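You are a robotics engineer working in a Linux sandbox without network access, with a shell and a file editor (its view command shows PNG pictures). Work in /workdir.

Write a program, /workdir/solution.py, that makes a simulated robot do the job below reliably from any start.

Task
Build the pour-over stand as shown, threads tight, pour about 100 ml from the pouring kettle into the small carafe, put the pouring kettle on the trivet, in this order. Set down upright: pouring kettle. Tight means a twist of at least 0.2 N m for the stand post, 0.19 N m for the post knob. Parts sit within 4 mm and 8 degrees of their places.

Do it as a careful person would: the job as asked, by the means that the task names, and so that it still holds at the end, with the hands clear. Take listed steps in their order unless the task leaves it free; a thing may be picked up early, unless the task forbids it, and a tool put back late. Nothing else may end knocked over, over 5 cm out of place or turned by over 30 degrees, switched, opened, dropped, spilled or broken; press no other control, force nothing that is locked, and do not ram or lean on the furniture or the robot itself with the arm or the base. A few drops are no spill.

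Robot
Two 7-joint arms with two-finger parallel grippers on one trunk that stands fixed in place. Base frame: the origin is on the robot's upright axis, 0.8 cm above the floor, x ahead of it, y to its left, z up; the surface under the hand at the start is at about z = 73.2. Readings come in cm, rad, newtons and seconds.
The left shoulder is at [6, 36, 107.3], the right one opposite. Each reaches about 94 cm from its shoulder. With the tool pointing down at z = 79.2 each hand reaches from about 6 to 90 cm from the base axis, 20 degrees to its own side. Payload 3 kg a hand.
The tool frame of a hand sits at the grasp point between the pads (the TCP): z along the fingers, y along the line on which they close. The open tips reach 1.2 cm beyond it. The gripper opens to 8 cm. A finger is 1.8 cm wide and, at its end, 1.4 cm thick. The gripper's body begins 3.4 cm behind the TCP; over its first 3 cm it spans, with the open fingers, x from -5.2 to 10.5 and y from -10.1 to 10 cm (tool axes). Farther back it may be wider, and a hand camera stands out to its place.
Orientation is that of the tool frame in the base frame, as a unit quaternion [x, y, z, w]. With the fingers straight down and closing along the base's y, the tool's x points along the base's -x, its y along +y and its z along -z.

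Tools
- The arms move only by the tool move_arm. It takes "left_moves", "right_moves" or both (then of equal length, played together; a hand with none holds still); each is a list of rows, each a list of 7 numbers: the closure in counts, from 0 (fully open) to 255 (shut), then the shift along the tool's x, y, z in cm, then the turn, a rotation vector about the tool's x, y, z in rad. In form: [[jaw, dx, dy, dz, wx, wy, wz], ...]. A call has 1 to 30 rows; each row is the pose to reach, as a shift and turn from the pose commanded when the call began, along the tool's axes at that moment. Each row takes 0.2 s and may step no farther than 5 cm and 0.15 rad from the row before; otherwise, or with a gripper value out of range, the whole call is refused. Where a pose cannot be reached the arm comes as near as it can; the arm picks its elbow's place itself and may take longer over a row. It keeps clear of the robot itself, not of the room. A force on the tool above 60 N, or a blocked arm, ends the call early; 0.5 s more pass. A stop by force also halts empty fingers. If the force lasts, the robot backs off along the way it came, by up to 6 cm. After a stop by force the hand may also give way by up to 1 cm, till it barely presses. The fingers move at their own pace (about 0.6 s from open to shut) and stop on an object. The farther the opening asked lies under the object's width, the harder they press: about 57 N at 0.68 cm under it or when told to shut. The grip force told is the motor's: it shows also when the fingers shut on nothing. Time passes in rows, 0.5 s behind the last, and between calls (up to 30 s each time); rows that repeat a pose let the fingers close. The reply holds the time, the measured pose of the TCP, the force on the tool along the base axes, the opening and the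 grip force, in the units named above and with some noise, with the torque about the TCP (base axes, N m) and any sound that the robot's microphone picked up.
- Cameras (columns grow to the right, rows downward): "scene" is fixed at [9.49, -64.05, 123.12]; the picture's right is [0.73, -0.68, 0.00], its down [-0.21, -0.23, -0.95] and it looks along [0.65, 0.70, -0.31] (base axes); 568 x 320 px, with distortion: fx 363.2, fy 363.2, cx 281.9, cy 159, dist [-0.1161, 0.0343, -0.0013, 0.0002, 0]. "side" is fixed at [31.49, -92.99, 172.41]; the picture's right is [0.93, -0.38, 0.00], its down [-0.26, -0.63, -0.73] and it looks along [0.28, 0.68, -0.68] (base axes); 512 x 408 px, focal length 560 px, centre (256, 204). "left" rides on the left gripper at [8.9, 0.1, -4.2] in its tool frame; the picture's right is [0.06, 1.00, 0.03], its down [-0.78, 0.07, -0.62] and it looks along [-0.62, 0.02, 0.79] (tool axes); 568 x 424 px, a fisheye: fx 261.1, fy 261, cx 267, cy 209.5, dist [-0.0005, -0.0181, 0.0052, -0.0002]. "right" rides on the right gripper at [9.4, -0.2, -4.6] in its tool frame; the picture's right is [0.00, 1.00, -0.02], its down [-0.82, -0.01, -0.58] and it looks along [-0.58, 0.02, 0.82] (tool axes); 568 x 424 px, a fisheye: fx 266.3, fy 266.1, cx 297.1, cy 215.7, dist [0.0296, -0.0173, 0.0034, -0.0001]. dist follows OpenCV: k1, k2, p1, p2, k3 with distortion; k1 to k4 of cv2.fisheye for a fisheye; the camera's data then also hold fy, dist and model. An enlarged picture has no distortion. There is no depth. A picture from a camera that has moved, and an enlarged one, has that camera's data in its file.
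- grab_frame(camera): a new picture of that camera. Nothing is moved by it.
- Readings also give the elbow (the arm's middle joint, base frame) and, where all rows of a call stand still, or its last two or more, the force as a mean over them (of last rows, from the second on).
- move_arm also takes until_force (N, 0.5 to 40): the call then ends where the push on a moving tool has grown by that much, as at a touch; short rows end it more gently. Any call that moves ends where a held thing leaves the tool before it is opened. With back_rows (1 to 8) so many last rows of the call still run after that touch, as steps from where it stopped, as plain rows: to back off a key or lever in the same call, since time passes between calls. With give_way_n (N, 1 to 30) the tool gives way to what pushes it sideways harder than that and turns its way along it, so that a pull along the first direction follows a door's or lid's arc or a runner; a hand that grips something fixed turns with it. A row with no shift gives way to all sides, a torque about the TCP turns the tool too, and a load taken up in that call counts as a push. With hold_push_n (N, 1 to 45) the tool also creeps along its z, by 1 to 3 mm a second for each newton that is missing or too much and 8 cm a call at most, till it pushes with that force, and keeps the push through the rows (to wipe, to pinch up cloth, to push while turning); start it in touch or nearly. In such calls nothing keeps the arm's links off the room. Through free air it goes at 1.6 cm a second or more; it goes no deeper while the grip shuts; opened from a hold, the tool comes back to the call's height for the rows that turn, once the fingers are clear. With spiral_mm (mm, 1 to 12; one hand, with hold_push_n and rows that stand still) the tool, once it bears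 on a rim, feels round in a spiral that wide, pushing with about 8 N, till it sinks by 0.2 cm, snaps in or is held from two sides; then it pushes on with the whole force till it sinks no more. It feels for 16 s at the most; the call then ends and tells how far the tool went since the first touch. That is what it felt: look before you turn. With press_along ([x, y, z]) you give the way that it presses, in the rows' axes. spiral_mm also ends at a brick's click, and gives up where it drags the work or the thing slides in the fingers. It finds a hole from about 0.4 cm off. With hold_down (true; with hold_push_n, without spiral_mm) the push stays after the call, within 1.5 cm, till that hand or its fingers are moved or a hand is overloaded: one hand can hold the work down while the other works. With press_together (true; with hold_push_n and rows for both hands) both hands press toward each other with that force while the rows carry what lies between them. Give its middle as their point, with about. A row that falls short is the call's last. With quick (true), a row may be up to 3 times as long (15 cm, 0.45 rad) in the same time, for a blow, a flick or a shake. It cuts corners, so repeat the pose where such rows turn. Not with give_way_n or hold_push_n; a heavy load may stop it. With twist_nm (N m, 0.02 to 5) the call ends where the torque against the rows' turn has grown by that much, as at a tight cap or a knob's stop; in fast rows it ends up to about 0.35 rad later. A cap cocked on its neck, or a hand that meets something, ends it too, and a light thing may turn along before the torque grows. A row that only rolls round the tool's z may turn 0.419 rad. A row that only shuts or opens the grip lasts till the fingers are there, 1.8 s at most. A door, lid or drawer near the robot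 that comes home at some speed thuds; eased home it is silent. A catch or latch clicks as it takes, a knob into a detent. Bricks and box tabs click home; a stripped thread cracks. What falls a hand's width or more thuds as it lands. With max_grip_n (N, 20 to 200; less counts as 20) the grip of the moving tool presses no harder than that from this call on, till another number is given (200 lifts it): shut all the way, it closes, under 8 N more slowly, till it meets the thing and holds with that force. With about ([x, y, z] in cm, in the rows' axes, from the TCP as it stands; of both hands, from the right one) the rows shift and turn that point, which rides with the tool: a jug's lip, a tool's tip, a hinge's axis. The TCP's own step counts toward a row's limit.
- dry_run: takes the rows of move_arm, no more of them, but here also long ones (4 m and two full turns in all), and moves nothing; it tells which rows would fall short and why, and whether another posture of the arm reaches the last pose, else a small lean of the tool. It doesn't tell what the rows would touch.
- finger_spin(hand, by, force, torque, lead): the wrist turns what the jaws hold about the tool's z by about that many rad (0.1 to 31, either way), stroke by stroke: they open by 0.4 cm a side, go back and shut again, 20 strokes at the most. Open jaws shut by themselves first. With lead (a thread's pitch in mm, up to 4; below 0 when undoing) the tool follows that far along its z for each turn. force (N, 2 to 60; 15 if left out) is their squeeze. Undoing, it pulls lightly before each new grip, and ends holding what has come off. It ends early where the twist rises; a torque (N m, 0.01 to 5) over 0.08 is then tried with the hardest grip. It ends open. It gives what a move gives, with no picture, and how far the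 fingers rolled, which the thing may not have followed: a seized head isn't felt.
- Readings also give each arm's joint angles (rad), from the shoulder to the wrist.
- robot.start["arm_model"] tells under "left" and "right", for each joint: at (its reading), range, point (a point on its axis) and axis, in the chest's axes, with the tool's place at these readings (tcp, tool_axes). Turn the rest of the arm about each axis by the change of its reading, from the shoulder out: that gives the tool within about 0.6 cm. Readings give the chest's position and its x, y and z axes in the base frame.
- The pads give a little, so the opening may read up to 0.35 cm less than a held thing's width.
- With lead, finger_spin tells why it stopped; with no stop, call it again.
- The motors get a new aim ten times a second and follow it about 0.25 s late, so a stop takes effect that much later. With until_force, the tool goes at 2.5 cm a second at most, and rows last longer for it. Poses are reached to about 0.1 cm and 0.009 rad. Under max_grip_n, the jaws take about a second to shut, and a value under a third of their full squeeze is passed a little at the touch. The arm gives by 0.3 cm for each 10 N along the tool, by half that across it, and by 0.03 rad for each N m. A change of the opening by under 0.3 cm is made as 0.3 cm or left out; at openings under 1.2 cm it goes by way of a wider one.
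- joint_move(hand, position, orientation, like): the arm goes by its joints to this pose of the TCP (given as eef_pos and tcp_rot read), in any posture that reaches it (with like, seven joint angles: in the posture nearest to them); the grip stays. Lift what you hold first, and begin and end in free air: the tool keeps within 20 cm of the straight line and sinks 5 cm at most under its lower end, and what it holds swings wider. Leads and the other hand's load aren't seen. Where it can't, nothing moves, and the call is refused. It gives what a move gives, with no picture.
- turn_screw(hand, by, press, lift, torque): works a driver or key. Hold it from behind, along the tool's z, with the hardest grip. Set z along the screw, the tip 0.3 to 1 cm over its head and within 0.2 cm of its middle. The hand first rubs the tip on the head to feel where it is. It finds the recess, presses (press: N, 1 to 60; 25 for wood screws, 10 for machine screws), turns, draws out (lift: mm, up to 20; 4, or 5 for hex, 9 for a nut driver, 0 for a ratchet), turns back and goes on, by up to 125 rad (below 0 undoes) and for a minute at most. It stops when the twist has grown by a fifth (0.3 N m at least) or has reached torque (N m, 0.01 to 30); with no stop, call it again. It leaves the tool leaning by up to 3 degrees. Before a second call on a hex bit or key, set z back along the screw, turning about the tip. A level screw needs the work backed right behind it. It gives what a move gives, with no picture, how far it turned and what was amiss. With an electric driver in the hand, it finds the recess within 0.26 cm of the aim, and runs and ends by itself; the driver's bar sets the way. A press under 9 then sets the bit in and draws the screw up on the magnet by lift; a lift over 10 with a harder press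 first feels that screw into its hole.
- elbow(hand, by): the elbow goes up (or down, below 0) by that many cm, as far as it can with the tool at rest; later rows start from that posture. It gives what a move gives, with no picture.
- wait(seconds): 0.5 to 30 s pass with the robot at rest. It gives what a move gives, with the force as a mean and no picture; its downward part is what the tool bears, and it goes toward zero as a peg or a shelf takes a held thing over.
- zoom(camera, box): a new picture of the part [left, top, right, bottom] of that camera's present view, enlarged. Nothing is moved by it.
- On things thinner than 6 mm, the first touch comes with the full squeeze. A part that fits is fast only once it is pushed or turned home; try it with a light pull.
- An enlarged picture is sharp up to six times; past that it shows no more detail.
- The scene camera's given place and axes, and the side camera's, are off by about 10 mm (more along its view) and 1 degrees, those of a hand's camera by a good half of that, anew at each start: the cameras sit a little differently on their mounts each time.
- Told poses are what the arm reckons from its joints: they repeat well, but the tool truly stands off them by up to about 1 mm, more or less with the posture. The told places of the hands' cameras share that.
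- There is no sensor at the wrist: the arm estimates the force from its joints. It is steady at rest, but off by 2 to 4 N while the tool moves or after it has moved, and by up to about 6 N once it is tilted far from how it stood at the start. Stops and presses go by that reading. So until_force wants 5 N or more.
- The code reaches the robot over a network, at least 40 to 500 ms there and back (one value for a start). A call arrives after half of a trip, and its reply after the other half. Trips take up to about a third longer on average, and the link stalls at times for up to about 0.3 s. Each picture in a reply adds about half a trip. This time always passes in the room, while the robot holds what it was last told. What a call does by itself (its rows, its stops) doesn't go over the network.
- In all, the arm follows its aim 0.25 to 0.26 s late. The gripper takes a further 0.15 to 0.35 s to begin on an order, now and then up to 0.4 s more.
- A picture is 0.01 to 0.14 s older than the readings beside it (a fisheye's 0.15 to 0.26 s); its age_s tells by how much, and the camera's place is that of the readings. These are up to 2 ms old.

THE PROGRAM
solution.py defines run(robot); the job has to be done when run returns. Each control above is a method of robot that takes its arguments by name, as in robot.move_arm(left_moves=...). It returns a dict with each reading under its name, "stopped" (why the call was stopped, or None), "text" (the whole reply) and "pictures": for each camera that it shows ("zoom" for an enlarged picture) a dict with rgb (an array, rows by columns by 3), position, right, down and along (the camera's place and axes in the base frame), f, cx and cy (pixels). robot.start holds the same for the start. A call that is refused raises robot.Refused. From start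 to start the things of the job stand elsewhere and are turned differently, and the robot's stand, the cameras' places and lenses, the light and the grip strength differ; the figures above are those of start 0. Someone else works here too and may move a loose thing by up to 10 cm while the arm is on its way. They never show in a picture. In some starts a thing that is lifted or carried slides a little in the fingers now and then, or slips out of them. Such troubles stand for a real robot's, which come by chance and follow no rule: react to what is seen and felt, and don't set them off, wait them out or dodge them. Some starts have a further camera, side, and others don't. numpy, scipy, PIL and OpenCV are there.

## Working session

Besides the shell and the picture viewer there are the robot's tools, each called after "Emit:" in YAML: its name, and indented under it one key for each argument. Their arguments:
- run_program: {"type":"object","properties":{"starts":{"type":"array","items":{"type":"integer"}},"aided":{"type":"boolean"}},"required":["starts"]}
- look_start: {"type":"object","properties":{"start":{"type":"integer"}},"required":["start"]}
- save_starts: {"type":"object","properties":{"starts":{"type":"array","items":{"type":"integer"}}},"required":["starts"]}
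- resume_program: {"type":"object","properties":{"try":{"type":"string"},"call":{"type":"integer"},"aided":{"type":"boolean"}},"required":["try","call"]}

Start 0 reads:
time_s: 0.0
left_eef_pos: [62.07, 24.96, 122.78]
left_tcp_rot: [0.0, 1.0, 0.0, 0.0]
left_force: [0.0, 0.0, 0.0]
left_torque: [0.0, 0.0, 0.0]
left_finger_gap: 8.0
left_grasp_force: 0.1
left_joint angles: [0.106, 0.035, 0.089, 1.623, -0.003, 1.484, 0.197]
left_elbow: [15.2, 34.3, 138.61]
right_eef_pos: [63.32, -29.41, 119.49]
right_tcp_rot: [0.0, 1.0, 0.0, 0.0]
right_force: [0.0, 0.0, 0.0]
right_torque: [0.0, 0.0, 0.0]
right_finger_gap: 8.0
right_grasp_force: 0.1
right_joint angles: [0.068, 0.045, 0.047, 1.695, -0.002, 1.403, 0.115]
right_elbow: [15.58, -35.0, 138.48]
chest position: [-0.0, -0.01, 107.3]
chest axes: [[1.0, 0.0, 0.0], [0.0, 1.0, 0.0], [0.0, 0.0, 1.0]]
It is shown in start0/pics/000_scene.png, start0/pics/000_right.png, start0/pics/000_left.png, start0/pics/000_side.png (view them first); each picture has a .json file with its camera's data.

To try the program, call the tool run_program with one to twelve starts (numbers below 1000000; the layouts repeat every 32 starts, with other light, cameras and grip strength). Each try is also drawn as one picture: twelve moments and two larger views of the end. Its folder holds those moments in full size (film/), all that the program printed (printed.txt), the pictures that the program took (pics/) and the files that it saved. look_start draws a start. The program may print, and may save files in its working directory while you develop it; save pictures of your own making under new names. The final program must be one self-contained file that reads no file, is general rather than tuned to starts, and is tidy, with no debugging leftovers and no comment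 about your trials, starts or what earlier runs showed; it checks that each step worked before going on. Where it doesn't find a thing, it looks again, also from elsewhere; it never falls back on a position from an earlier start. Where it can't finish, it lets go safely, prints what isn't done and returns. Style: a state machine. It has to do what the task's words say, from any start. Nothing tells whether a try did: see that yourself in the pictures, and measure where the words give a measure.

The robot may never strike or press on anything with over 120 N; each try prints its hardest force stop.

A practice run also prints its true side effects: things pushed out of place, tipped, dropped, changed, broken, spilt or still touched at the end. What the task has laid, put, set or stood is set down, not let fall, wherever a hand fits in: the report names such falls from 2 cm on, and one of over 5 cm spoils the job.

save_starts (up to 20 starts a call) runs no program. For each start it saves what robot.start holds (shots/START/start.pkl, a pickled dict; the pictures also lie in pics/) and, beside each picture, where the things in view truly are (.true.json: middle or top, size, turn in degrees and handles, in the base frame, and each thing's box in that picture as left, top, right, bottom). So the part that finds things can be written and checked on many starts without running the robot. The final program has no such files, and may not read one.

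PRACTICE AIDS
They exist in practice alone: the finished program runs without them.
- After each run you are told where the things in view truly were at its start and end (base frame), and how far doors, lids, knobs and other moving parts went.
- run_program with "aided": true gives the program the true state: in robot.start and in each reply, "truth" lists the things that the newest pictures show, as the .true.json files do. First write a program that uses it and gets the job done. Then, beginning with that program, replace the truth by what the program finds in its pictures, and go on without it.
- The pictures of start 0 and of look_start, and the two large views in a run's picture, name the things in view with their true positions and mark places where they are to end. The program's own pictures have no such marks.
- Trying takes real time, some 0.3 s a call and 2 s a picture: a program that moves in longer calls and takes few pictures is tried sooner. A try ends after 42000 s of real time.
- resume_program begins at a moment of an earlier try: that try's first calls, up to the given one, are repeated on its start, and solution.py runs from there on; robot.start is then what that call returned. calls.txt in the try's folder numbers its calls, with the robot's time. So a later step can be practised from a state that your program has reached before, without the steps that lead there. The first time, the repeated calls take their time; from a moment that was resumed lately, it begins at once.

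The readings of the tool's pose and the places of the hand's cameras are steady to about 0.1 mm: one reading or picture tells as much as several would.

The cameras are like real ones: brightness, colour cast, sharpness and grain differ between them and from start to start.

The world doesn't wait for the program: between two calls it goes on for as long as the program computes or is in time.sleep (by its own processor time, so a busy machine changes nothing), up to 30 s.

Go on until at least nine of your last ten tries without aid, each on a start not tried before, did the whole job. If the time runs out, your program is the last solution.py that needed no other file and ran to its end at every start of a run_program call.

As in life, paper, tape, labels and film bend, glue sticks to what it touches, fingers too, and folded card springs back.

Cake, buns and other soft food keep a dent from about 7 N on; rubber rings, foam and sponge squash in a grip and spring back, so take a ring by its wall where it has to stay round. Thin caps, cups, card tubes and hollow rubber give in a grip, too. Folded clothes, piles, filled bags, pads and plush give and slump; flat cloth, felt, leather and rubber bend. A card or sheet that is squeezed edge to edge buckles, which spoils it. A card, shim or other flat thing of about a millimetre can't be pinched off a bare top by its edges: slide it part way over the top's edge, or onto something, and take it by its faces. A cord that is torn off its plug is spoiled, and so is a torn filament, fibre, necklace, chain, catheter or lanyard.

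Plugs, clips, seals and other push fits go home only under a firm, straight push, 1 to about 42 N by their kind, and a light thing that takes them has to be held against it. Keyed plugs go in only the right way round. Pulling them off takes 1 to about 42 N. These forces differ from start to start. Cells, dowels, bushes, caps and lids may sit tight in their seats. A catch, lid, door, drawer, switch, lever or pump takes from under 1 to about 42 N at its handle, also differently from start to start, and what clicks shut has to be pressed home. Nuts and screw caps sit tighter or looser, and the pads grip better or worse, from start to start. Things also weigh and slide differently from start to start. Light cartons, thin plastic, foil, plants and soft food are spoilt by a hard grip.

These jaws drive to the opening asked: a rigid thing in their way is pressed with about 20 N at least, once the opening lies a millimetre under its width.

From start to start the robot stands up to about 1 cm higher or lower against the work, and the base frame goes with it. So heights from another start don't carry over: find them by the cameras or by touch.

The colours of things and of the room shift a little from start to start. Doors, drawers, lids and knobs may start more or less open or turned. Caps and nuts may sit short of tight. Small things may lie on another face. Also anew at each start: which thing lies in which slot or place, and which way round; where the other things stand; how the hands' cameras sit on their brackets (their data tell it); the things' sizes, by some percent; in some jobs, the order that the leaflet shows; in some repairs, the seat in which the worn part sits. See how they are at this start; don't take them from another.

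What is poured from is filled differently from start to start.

```bash
cd /workdir; ls -laR . | head -50; for f in start0/pics/*.json; do echo $f; cat $f; echo; done; nproc; free -g; python3 -c "import cv2, scipy, numpy; print(cv2.__version__, scipy.__version__, numpy.__version__)"; python3 --version
```

```text
.:
total 16
drwxr-xr-x  4 agent agent 4096 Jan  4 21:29 .
drwxr-xr-x 22 root  root  4096 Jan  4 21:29 ..
drwxr-xr-x  2 agent agent 4096 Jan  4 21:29 pics
drwxr-xr-x  3 agent agent 4096 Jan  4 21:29 start0

./pics:
total 8
drwxr-xr-x 2 agent agent 4096 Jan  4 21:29 .
drwxr-xr-x 4 agent agent 4096 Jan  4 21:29 ..

./start0:
total 12
drwxr-xr-x 3 agent agent 4096 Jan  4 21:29 .
drwxr-xr-x 4 agent agent 4096 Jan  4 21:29 ..
drwxr-xr-x 2 agent agent 4096 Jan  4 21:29 pics

./start0/pics:
total 1316
drwxr-xr-x 2 agent agent   4096 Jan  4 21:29 .
drwxr-xr-x 3 agent agent   4096 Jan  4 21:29 ..
-rw-r--r-- 1 agent agent    273 Jan  1  1970 000_left.json
-rw-r--r-- 1 agent agent 346808 Jan  1  1970 000_left.png
-rw-r--r-- 1 agent agent    274 Jan  1  1970 000_right.json
-rw-r--r-- 1 agent agent 347209 Jan  1  1970 000_right.png
-rw-r--r-- 1 agent agent    275 Jan  1  1970 000_scene.json
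-rw-r--r-- 1 agent agent 263271 Jan  1  1970 000_scene.png
-rw-r--r-- 1 agent agent    197 Jan  1  1970 000_side.json
-rw-r--r-- 1 agent agent 356770 Jan  1  1970 000_side.png
start0/pics/000_left.json
{"position": [53.21, 25.1, 126.92], "right": [-0.0648, 0.9975, -0.0289], "down": [0.7851, 0.0688, 0.6155], "along": [0.616, 0.0172, -0.7876], "f": 261.1, "cx": 267.0, "cy": 209.5, "fy": 261.0, "dist": [-0.0005, -0.0181, 0.0052, -0.0002], "model": "fisheye", "age_s": 0.187}
start0/pics/000_right.json
{"position": [53.85, -29.61, 124.0], "right": [-0.0058, 0.9997, 0.0232], "down": [0.8176, -0.0086, 0.5758], "along": [0.5759, 0.0224, -0.8173], "f": 266.3, "cx": 297.1, "cy": 215.7, "fy": 266.1, "dist": [0.0296, -0.0173, 0.0034, -0.0001], "model": "fisheye", "age_s": 0.196}
start0/pics/000_scene.json
{"position": [9.49, -64.05, 123.12], "right": [0.7335, -0.6797, 0.0], "down": [-0.2115, -0.2283, -0.9503], "along": [0.6459, 0.6971, -0.3112], "f": 363.2, "cx": 281.9, "cy": 159.0, "fy": 363.2, "dist": [-0.1161, 0.0343, -0.0013, 0.0002, 0], "model": "radial", "age_s": 0.039}
start0/pics/000_side.json
{"position": [31.49, -92.99, 172.41], "right": [0.9251, -0.3798, 0.0], "down": [-0.2591, -0.6312, -0.7311], "along": [0.2776, 0.6763, -0.6823], "f": 560.5, "cx": 256.0, "cy": 204.0, "age_s": 0.031}
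2
               total        used        free      shared  buff/cache   available
Mem:               3           0           3           0           0           3
Swap:              0           0           0
4.12.0 1.16.1 2.3.5
Python 3.13.15
```

View /workdir/start0/pics/000_scene.png

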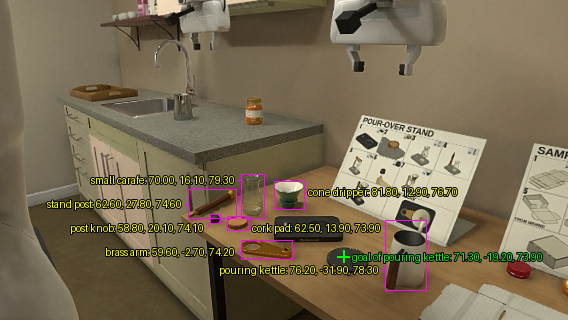

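View /workdir/start0/pics/000_right.png

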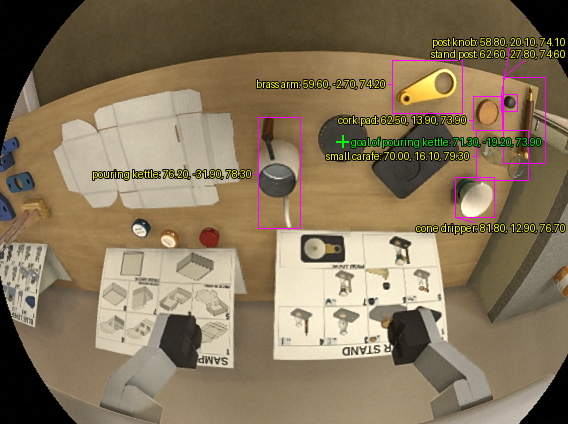

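View /workdir/start0/pics/000_left.png

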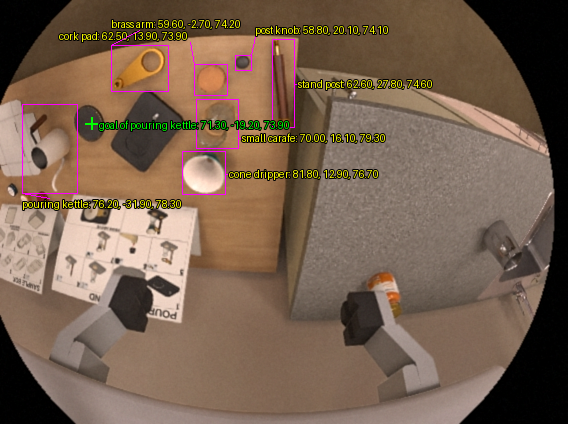

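View /workdir/start0/pics/000_side.png

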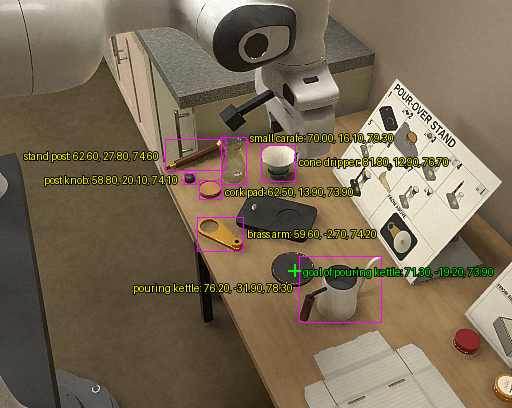

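```bash
cd /workdir; cat > solution.py <<'EOF'
import numpy as np
def run(robot):
    s = robot.start
    for k, v in s.items():
        if k != 'pictures': print(k, ':', v)
    for cam, box in [('scene', [335,105,485,240]), ('scene',[345,115,425,175]), ('scene',[400,125,485,195]),('scene',[335,150,420,215]),('scene',[385,170,470,240]),
                     ('right',[265,222,450,365]),('right',[270,225,360,300]),('right',[350,225,445,300]),('right',[270,290,370,365]),
                     ('scene',[180,165,310,245]),('scene',[235,200,375,280]),('scene',[360,205,460,300]),
                     ('side',[355,70,505,290]),('side',[160,125,305,205]),('side',[190,185,330,260]),('side',[265,240,390,330]),
                     ('right',[240,105,330,235]),('right',[365,50,550,225])]:
        r = robot.zoom(camera=cam, box=box)
        print(r['text'])
EOF
```

```text
(no output)
```

Emit:
run_program:
  starts: [0]
  aided: true

```text
start 0: the program ran to its end; ended at 2 s after 18 calls; force stops 0; side effects: none; picture: runs/001_start0/film.png
truly, at the start (base frame, cm): cork pad middle [62.5, 13.9, 73.9], turned -75.0 degrees; small carafe middle [70.0, 16.1, 79.3], turned -132.0 degrees; brass arm middle [59.6, -2.7, 74.2], turned 116.0 degrees; cone dripper middle [81.8, 12.9, 76.7], turned -177.0 degrees; stand post middle [62.6, 27.8, 74.6], turned -170.0 degrees; post knob middle [58.8, 20.1, 74.1], turned -63.0 degrees; pouring kettle middle [76.2, -31.9, 78.3], turned -170.0 degrees; trivet top [71.3, -19.2, 73.9], turned 174.0 degrees
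truly, at the end (base frame, cm): cork pad middle [62.5, 13.9, 73.9], turned -75.0 degrees; small carafe middle [70.0, 16.1, 79.3], turned -132.0 degrees; brass arm middle [59.6, -2.7, 74.2], turned 116.0 degrees; cone dripper middle [81.8, 12.9, 76.7], turned -177.0 degrees; stand post middle [62.6, 27.8, 74.6], turned -170.0 degrees; post knob middle [58.8, 20.1, 74.1], turned -63.0 degrees; pouring kettle middle [76.2, -31.9, 78.3], turned -170.0 degrees; trivet top [71.3, -19.2, 73.9], turned 174.0 degrees
': -170.0, 'tilt': 0, 'foot_top_z': [73.2, 83.4], 'handles': [[67.5, -33.5, 78.7]]}, {'name': 'trivet', 'top': [71.3, -19.2, 73.9], 'size': [9.2, 9.2], 'yaw': 174.0}]
arm_model : {'left': {'at': [0.10734, 0.03526, 0.08901, 1.62263, -0.00314, 1.48388, 0.19652], 'range': [[-2.86234, 2.86234], [-1.72788, 1.72788], [-2.86234, 2.86234], [0.10472, 3.03687], [-2.86234, 2.86234], [-0.57596, 3.12414], [-3.64774, 2.07694]], 'point': [[6.0, 36.0, 0.0], [6.0, 36.0, 0.0], [7.11, 35.88, 31.58], [15.19, 34.27, 31.29], [53.42, 26.69, 36.18], [53.42, 26.69, 36.18], [62.05, 24.97, 25.48]], 'axis': [[0.0, 0.0, -1.0], [0.1071, 0.9943, 0.0], [-0.035, 0.0038, -0.9994], [0.1949, 0.9808, -0.0031], [-0.9771, 0.1944, 0.0868], [0.1952, 0.9808, 0.0001], [0.0, 0.0, 1.0]], 'slides': [False, False, False, False, False, False, False], 'tcp': [62.05, 24.98, 15.48], 'tool_axes': [[-1.0, 0.0, 0.0], [0.0, 1.0, 0.0], [0.0, 0.0, -1.0]]}, 'right': {'at': [0.06842, 0.04485, 0.0473, 1.69454, -0.00209, 1.40237, 0.11606], 'range': [[-2.86234, 2.86234], [-1.72788, 1.72788], [-2.86234, 2.86234], [0.10472, 3.03687], [-2.86234, 2.86234], [-0.57596, 3.12414], [-3.64774, 2.07694]], 'point': [[6.0, -36.0, 0.0], [6.0, -36.0, 0.0], [7.41, -35.9, 31.57], [15.6, -34.95, 31.2], [54.58, -30.42, 32.89], [54.58, -30.42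, 32.89], [63.32, -29.41, 22.19]], 'axis': [[0.0, 0.0, 1.0], [-0.0684, 0.9977, 0.0], [0.0447, 0.0031, 0.999], [-0.1154, 0.9933, 0.0021], [0.9792, 0.1141, -0.1678], [-0.1158, 0.9933, 0.0001], [-0.0003, 0.0, -1.0]], 'slides': [False, False, False, False, False, False, False], 'tcp': [63.31, -29.41, 12.19], 'tool_axes': [[-1.0, -0.0001, 0.0003], [-0.0001, 1.0, 0.0], [-0.0003, 0.0, -1.0]]}}
2.27 times; it has an f, cx and cy of its own
5.22 times; it has an f, cx and cy of its own
4.40 times; it has an f, cx and cy of its own
4.81 times; it has an f, cx and cy of its own
4.37 times; it has an f, cx and cy of its own
2.48 times; it has an f, cx and cy of its own
6.04 times; it has an f, cx and cy of its own
4.89 times; it has an f, cx and cy of its own
5.02 times; it has an f, cx and cy of its own
3.92 times; it has an f, cx and cy of its own
3.87 times; it has an f, cx and cy of its own
3.15 times; it has an f, cx and cy of its own
1.85 times; it has an f, cx and cy of its own
3.53 times; it has an f, cx and cy of its own
3.66 times; it has an f, cx and cy of its own
4.10 times; it has an f, cx and cy of its own
4.10 times; it has an f, cx and cy of its own
1.47 times; it has an f, cx and cy of its own
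```

Emit:
save_starts:
  starts: [0,1,2,3,4,5,6,7,8,9,10,11,12,13,14,15]

```text
shots/0: start.pkl, pics/000_scene.true.json, pics/000_right.true.json, pics/000_left.true.json, pics/000_side.true.json
shots/1: start.pkl, pics/000_scene.true.json, pics/000_right.true.json, pics/000_left.true.json, pics/000_side.true.json
shots/2: start.pkl, pics/000_scene.true.json, pics/000_right.true.json, pics/000_left.true.json, pics/000_side.true.json
shots/3: start.pkl, pics/000_scene.true.json, pics/000_right.true.json, pics/000_left.true.json, pics/000_side.true.json
shots/4: start.pkl, pics/000_scene.true.json, pics/000_right.true.json, pics/000_left.true.json, pics/000_side.true.json
shots/5: start.pkl, pics/000_scene.true.json, pics/000_right.true.json, pics/000_left.true.json, pics/000_side.true.json
shots/6: start.pkl, pics/000_scene.true.json, pics/000_right.true.json, pics/000_left.true.json, pics/000_side.true.json
shots/7: start.pkl, pics/000_scene.true.json, pics/000_right.true.json, pics/000_left.true.json, pics/000_side.true.json
shots/8: start.pkl, pics/000_scene.true.json, pics/000_right.true.json, pics/000_left.true.json, pics/000_side.true.json
shots/9: start.pkl, pics/000_scene.true.json, pics/000_right.true.json, pics/000_left.true.json, pics/000_side.true.json
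shots/10: start.pkl, pics/000_scene.true.json, pics/000_right.true.json, pics/000_left.true.json, pics/000_side.true.json
shots/11: start.pkl, pics/000_scene.true.json, pics/000_right.true.json, pics/000_left.true.json, pics/000_side.true.json
shots/12: start.pkl, pics/000_scene.true.json, pics/000_right.true.json, pics/000_left.true.json, pics/000_side.true.json
shots/13: start.pkl, pics/000_scene.true.json, pics/000_right.true.json, pics/000_left.true.json, pics/000_side.true.json
shots/14: start.pkl, pics/000_scene.true.json, pics/000_right.true.json, pics/000_left.true.json, pics/000_side.true.json
shots/15: start.pkl, pics/000_scene.true.json, pics/000_right.true.json, pics/000_left.true.json, pics/000_side.true.json
```

```bash
cd /workdir; ls -R runs/001_start0 | head -80; cat runs/001_start0/printed.txt | cut -c1-3000 | head -30; cat shots/0/pics/000_right.true.json; cat runs/001_start0/calls.txt
```

```text
runs/001_start0:
calls.txt
film
film.png
pics
printed.txt
solution.py

runs/001_start0/film:
00_0s.png
01_0s.png
02_0s.png
03_0s.png
04_0s.png
05_0s.png
06_2s.png
07_2s.png
08_2s.png
09_2s.png
10_2s.png
11_2s.png

runs/001_start0/pics:
000_left.json
000_left.png
000_right.json
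000_right.png
000_scene.json
000_scene.png
000_side.json
000_side.png
001_zoom.json
001_zoom.png
002_zoom.json
002_zoom.png
003_zoom.json
003_zoom.png
004_zoom.json
004_zoom.png
005_zoom.json
005_zoom.png
006_zoom.json
006_zoom.png
007_zoom.json
007_zoom.png
008_zoom.json
008_zoom.png
009_zoom.json
009_zoom.png
010_zoom.json
010_zoom.png
011_zoom.json
011_zoom.png
012_zoom.json
012_zoom.png
013_zoom.json
013_zoom.png
014_zoom.json
014_zoom.png
015_zoom.json
015_zoom.png
016_zoom.json
016_zoom.png
017_zoom.json
017_zoom.png
018_zoom.json
018_zoom.png
stopped : None
text : time_s: 0.0
left_eef_pos: [62.07, 24.96, 122.78]
left_tcp_rot: [0.0, 1.0, 0.0, 0.0]
left_force: [0.0, 0.0, 0.0]
left_torque: [0.0, 0.0, 0.0]
left_finger_gap: 8.0
left_grasp_force: 0.1
left_joint angles: [0.106, 0.035, 0.089, 1.623, -0.003, 1.484, 0.197]
left_elbow: [15.2, 34.3, 138.61]
right_eef_pos: [63.32, -29.41, 119.49]
right_tcp_rot: [0.0, 1.0, 0.0, 0.0]
right_force: [0.0, 0.0, 0.0]
right_torque: [0.0, 0.0, 0.0]
right_finger_gap: 8.0
right_grasp_force: 0.1
right_joint angles: [0.068, 0.045, 0.047, 1.695, -0.002, 1.403, 0.115]
right_elbow: [15.58, -35.0, 138.48]
chest position: [-0.0, -0.01, 107.3]
chest axes: [[1.0, 0.0, 0.0], [0.0, 1.0, 0.0], [0.0, 0.0, 1.0]]
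time_s : 0.0
left_eef_pos : [62.07, 24.96, 122.78]
left_tcp_rot : [0.0, 1.0, 0.0, 0.0]
left_force : [0.0, 0.0, 0.0]
left_torque : [0.0, 0.0, 0.0]
left_finger_gap : 8.0
left_grasp_force : 0.1
left_joint angles : [0.106, 0.035, 0.089, 1.623, -0.003, 1.484, 0.197]
left_elbow : [15.2, 34.3, 138.61]
right_eef_pos : [63.32, -29.41, 119.49]
{"time_s": 0.0, "things": [{"name": "cork pad", "centre": [62.5, 13.9, 73.9], "size": [6.0, 6.0, 1.4], "yaw": -75.0, "tilt": 0, "foot_top_z": [73.2, 74.6], "box": [473, 96, 502, 130]}, {"name": "small carafe", "centre": [70.0, 16.1, 79.3], "size": [6.7, 6.5, 12.3], "yaw": -132.0, "tilt": 0, "foot_top_z": [73.2, 85.5], "box": [476, 130, 528, 180]}, {"name": "brass arm", "centre": [59.6, -2.7, 74.2], "size": [13.6, 5.9, 2.0], "yaw": 116.0, "tilt": 0, "foot_top_z": [73.2, 75.2], "box": [392, 60, 462, 113]}, {"name": "cone dripper", "centre": [81.8, 12.9, 76.7], "size": [9.4, 9.2, 7.1], "yaw": -177.0, "tilt": 0, "foot_top_z": [73.2, 80.3], "box": [455, 177, 494, 217]}, {"name": "stand post", "centre": [62.6, 27.8, 74.6], "size": [3.8, 3.8, 17.9], "yaw": -170.0, "tilt": 93, "foot_top_z": [72.2, 77.0], "box": [503, 77, 545, 163]}, {"name": "post knob", "centre": [58.8, 20.1, 74.1], "size": [2.8, 2.8, 1.9], "yaw": -63.0, "tilt": 0, "foot_top_z": [73.2, 75.1], "box": [501, 94, 517, 111]}, {"name": "pouring kettle", "centre": [76.2, -31.9, 78.3], "size": [20.8, 8.4, 10.2], "yaw": -170.0, "tilt": 0, "foot_top_z": [73.2, 83.4], "handles": [[67.5, -33.5, 78.7]], "box": [258, 117, 300, 228]}, {"name": "trivet", "top": [71.3, -19.2, 73.9], "size": [9.2, 9.2], "yaw": 174.0}]}1 0.1 s zoom
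2 0.2 s zoom
3 0.3 s zoom
4 0.4 s zoom
5 0.5 s zoom
6 0.6 s zoom
7 0.7 s zoom
8 0.8 s zoom
9 1.0 s zoom
10 1.1 s zoom
11 1.2 s zoom
12 1.3 s zoom
13 1.4 s zoom
14 1.5 s zoom
15 1.6 s zoom
16 1.8 s zoom
17 1.9 s zoom
18 2.0 s zoom
```

View /workdir/runs/001_start0/film.png

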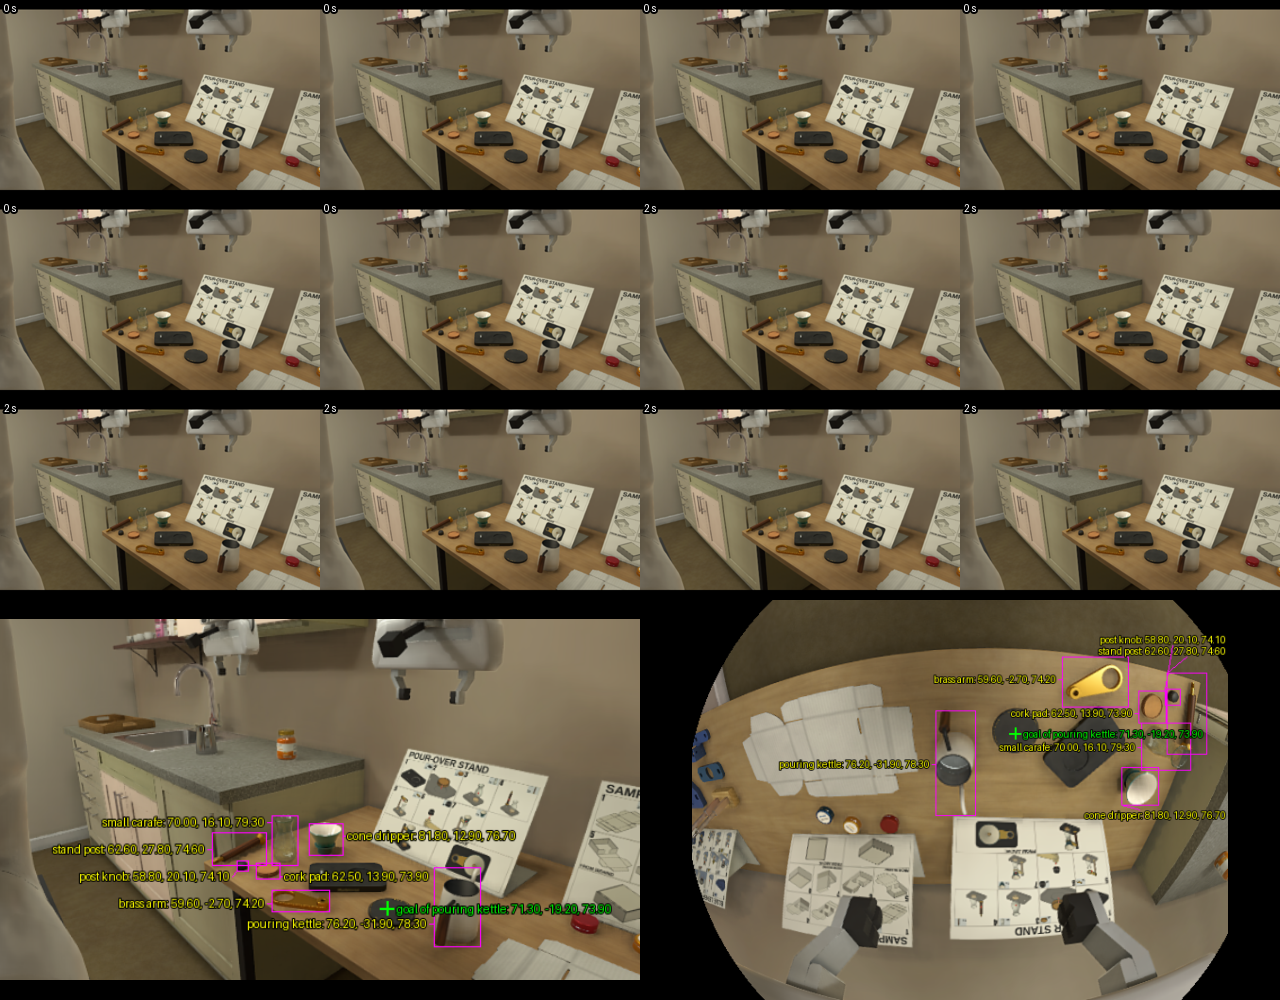

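```bash
cd /workdir; mkdir -p tools tmp; cat > tools/mont.py <<'EOF'
import sys, cv2, numpy as np
def mont(files, out, cols=2, scale=1.0, rot=False, labels=True):
    ims=[cv2.imread(f) if isinstance(f,str) else f for f in files]
    if rot: ims=[i[::-1,::-1].copy() for i in ims]
    if scale!=1: ims=[cv2.resize(i,None,fx=scale,fy=scale,interpolation=cv2.INTER_CUBIC if scale>1 else cv2.INTER_AREA) for i in ims]
    h=max(i.shape[0] for i in ims); w=max(i.shape[1] for i in ims)
    rows=(len(ims)+cols-1)//cols
    M=np.zeros((rows*h,cols*w,3),np.uint8)
    for k,i in enumerate(ims):
        r,c=divmod(k,cols); M[r*h:r*h+i.shape[0],c*w:c*w+i.shape[1]]=i
        if labels and isinstance(files[k],str):
            cv2.putText(M,'/'.join(files[k].split('/')[-3:]).replace('/pics',''),(c*w+3,r*h+12),0,0.4,(0,255,255),1)
    cv2.imwrite(out,M)
if __name__=='__main__':
    import argparse
    p=argparse.ArgumentParser(); p.add_argument('out'); p.add_argument('files',nargs='+'); p.add_argument('-c',type=int,default=2); p.add_argument('-s',type=float,default=1); p.add_argument('-r',action='store_true')
    a=p.parse_args(); mont(a.files,a.out,a.c,a.s,a.r)
EOF
P=runs/001_start0/pics; python3 tools/mont.py tmp/a.png $P/00{1,2,3,4,5}_zoom.png $P/013_zoom.png -c 3; python3 tools/mont.py tmp/b.png $P/00{6,7,8,9}_zoom.png -c 2 -r;  python3 tools/mont.py tmp/c.png $P/01{0,1,2,4,5,6,7,8}_zoom.png -c 3; cat $P/006_zoom.json; python3 -c "
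import cv2,glob
for f in sorted(glob.glob('$P/*zoom.png')): print(cv2.imread(f).shape)"
```

```text
{"position": [53.85, -29.61, 124.0], "right": [-0.0059, 0.9997, 0.0232], "down": [0.8175, -0.0084, 0.576], "along": [0.5761, 0.0224, -0.8172], "f": 660.6, "cx": 88.6, "cy": 41.7, "age_s": 0.192}(319, 568, 3)
(319, 568, 3)
(319, 568, 3)
(319, 568, 3)
(319, 568, 3)
(568, 568, 3)
(568, 568, 3)
(568, 568, 3)
(568, 568, 3)
(319, 568, 3)
(319, 568, 3)
(319, 568, 3)
(408, 512, 3)
(408, 512, 3)
(408, 512, 3)
(408, 512, 3)
(568, 568, 3)
(568, 568, 3)
```

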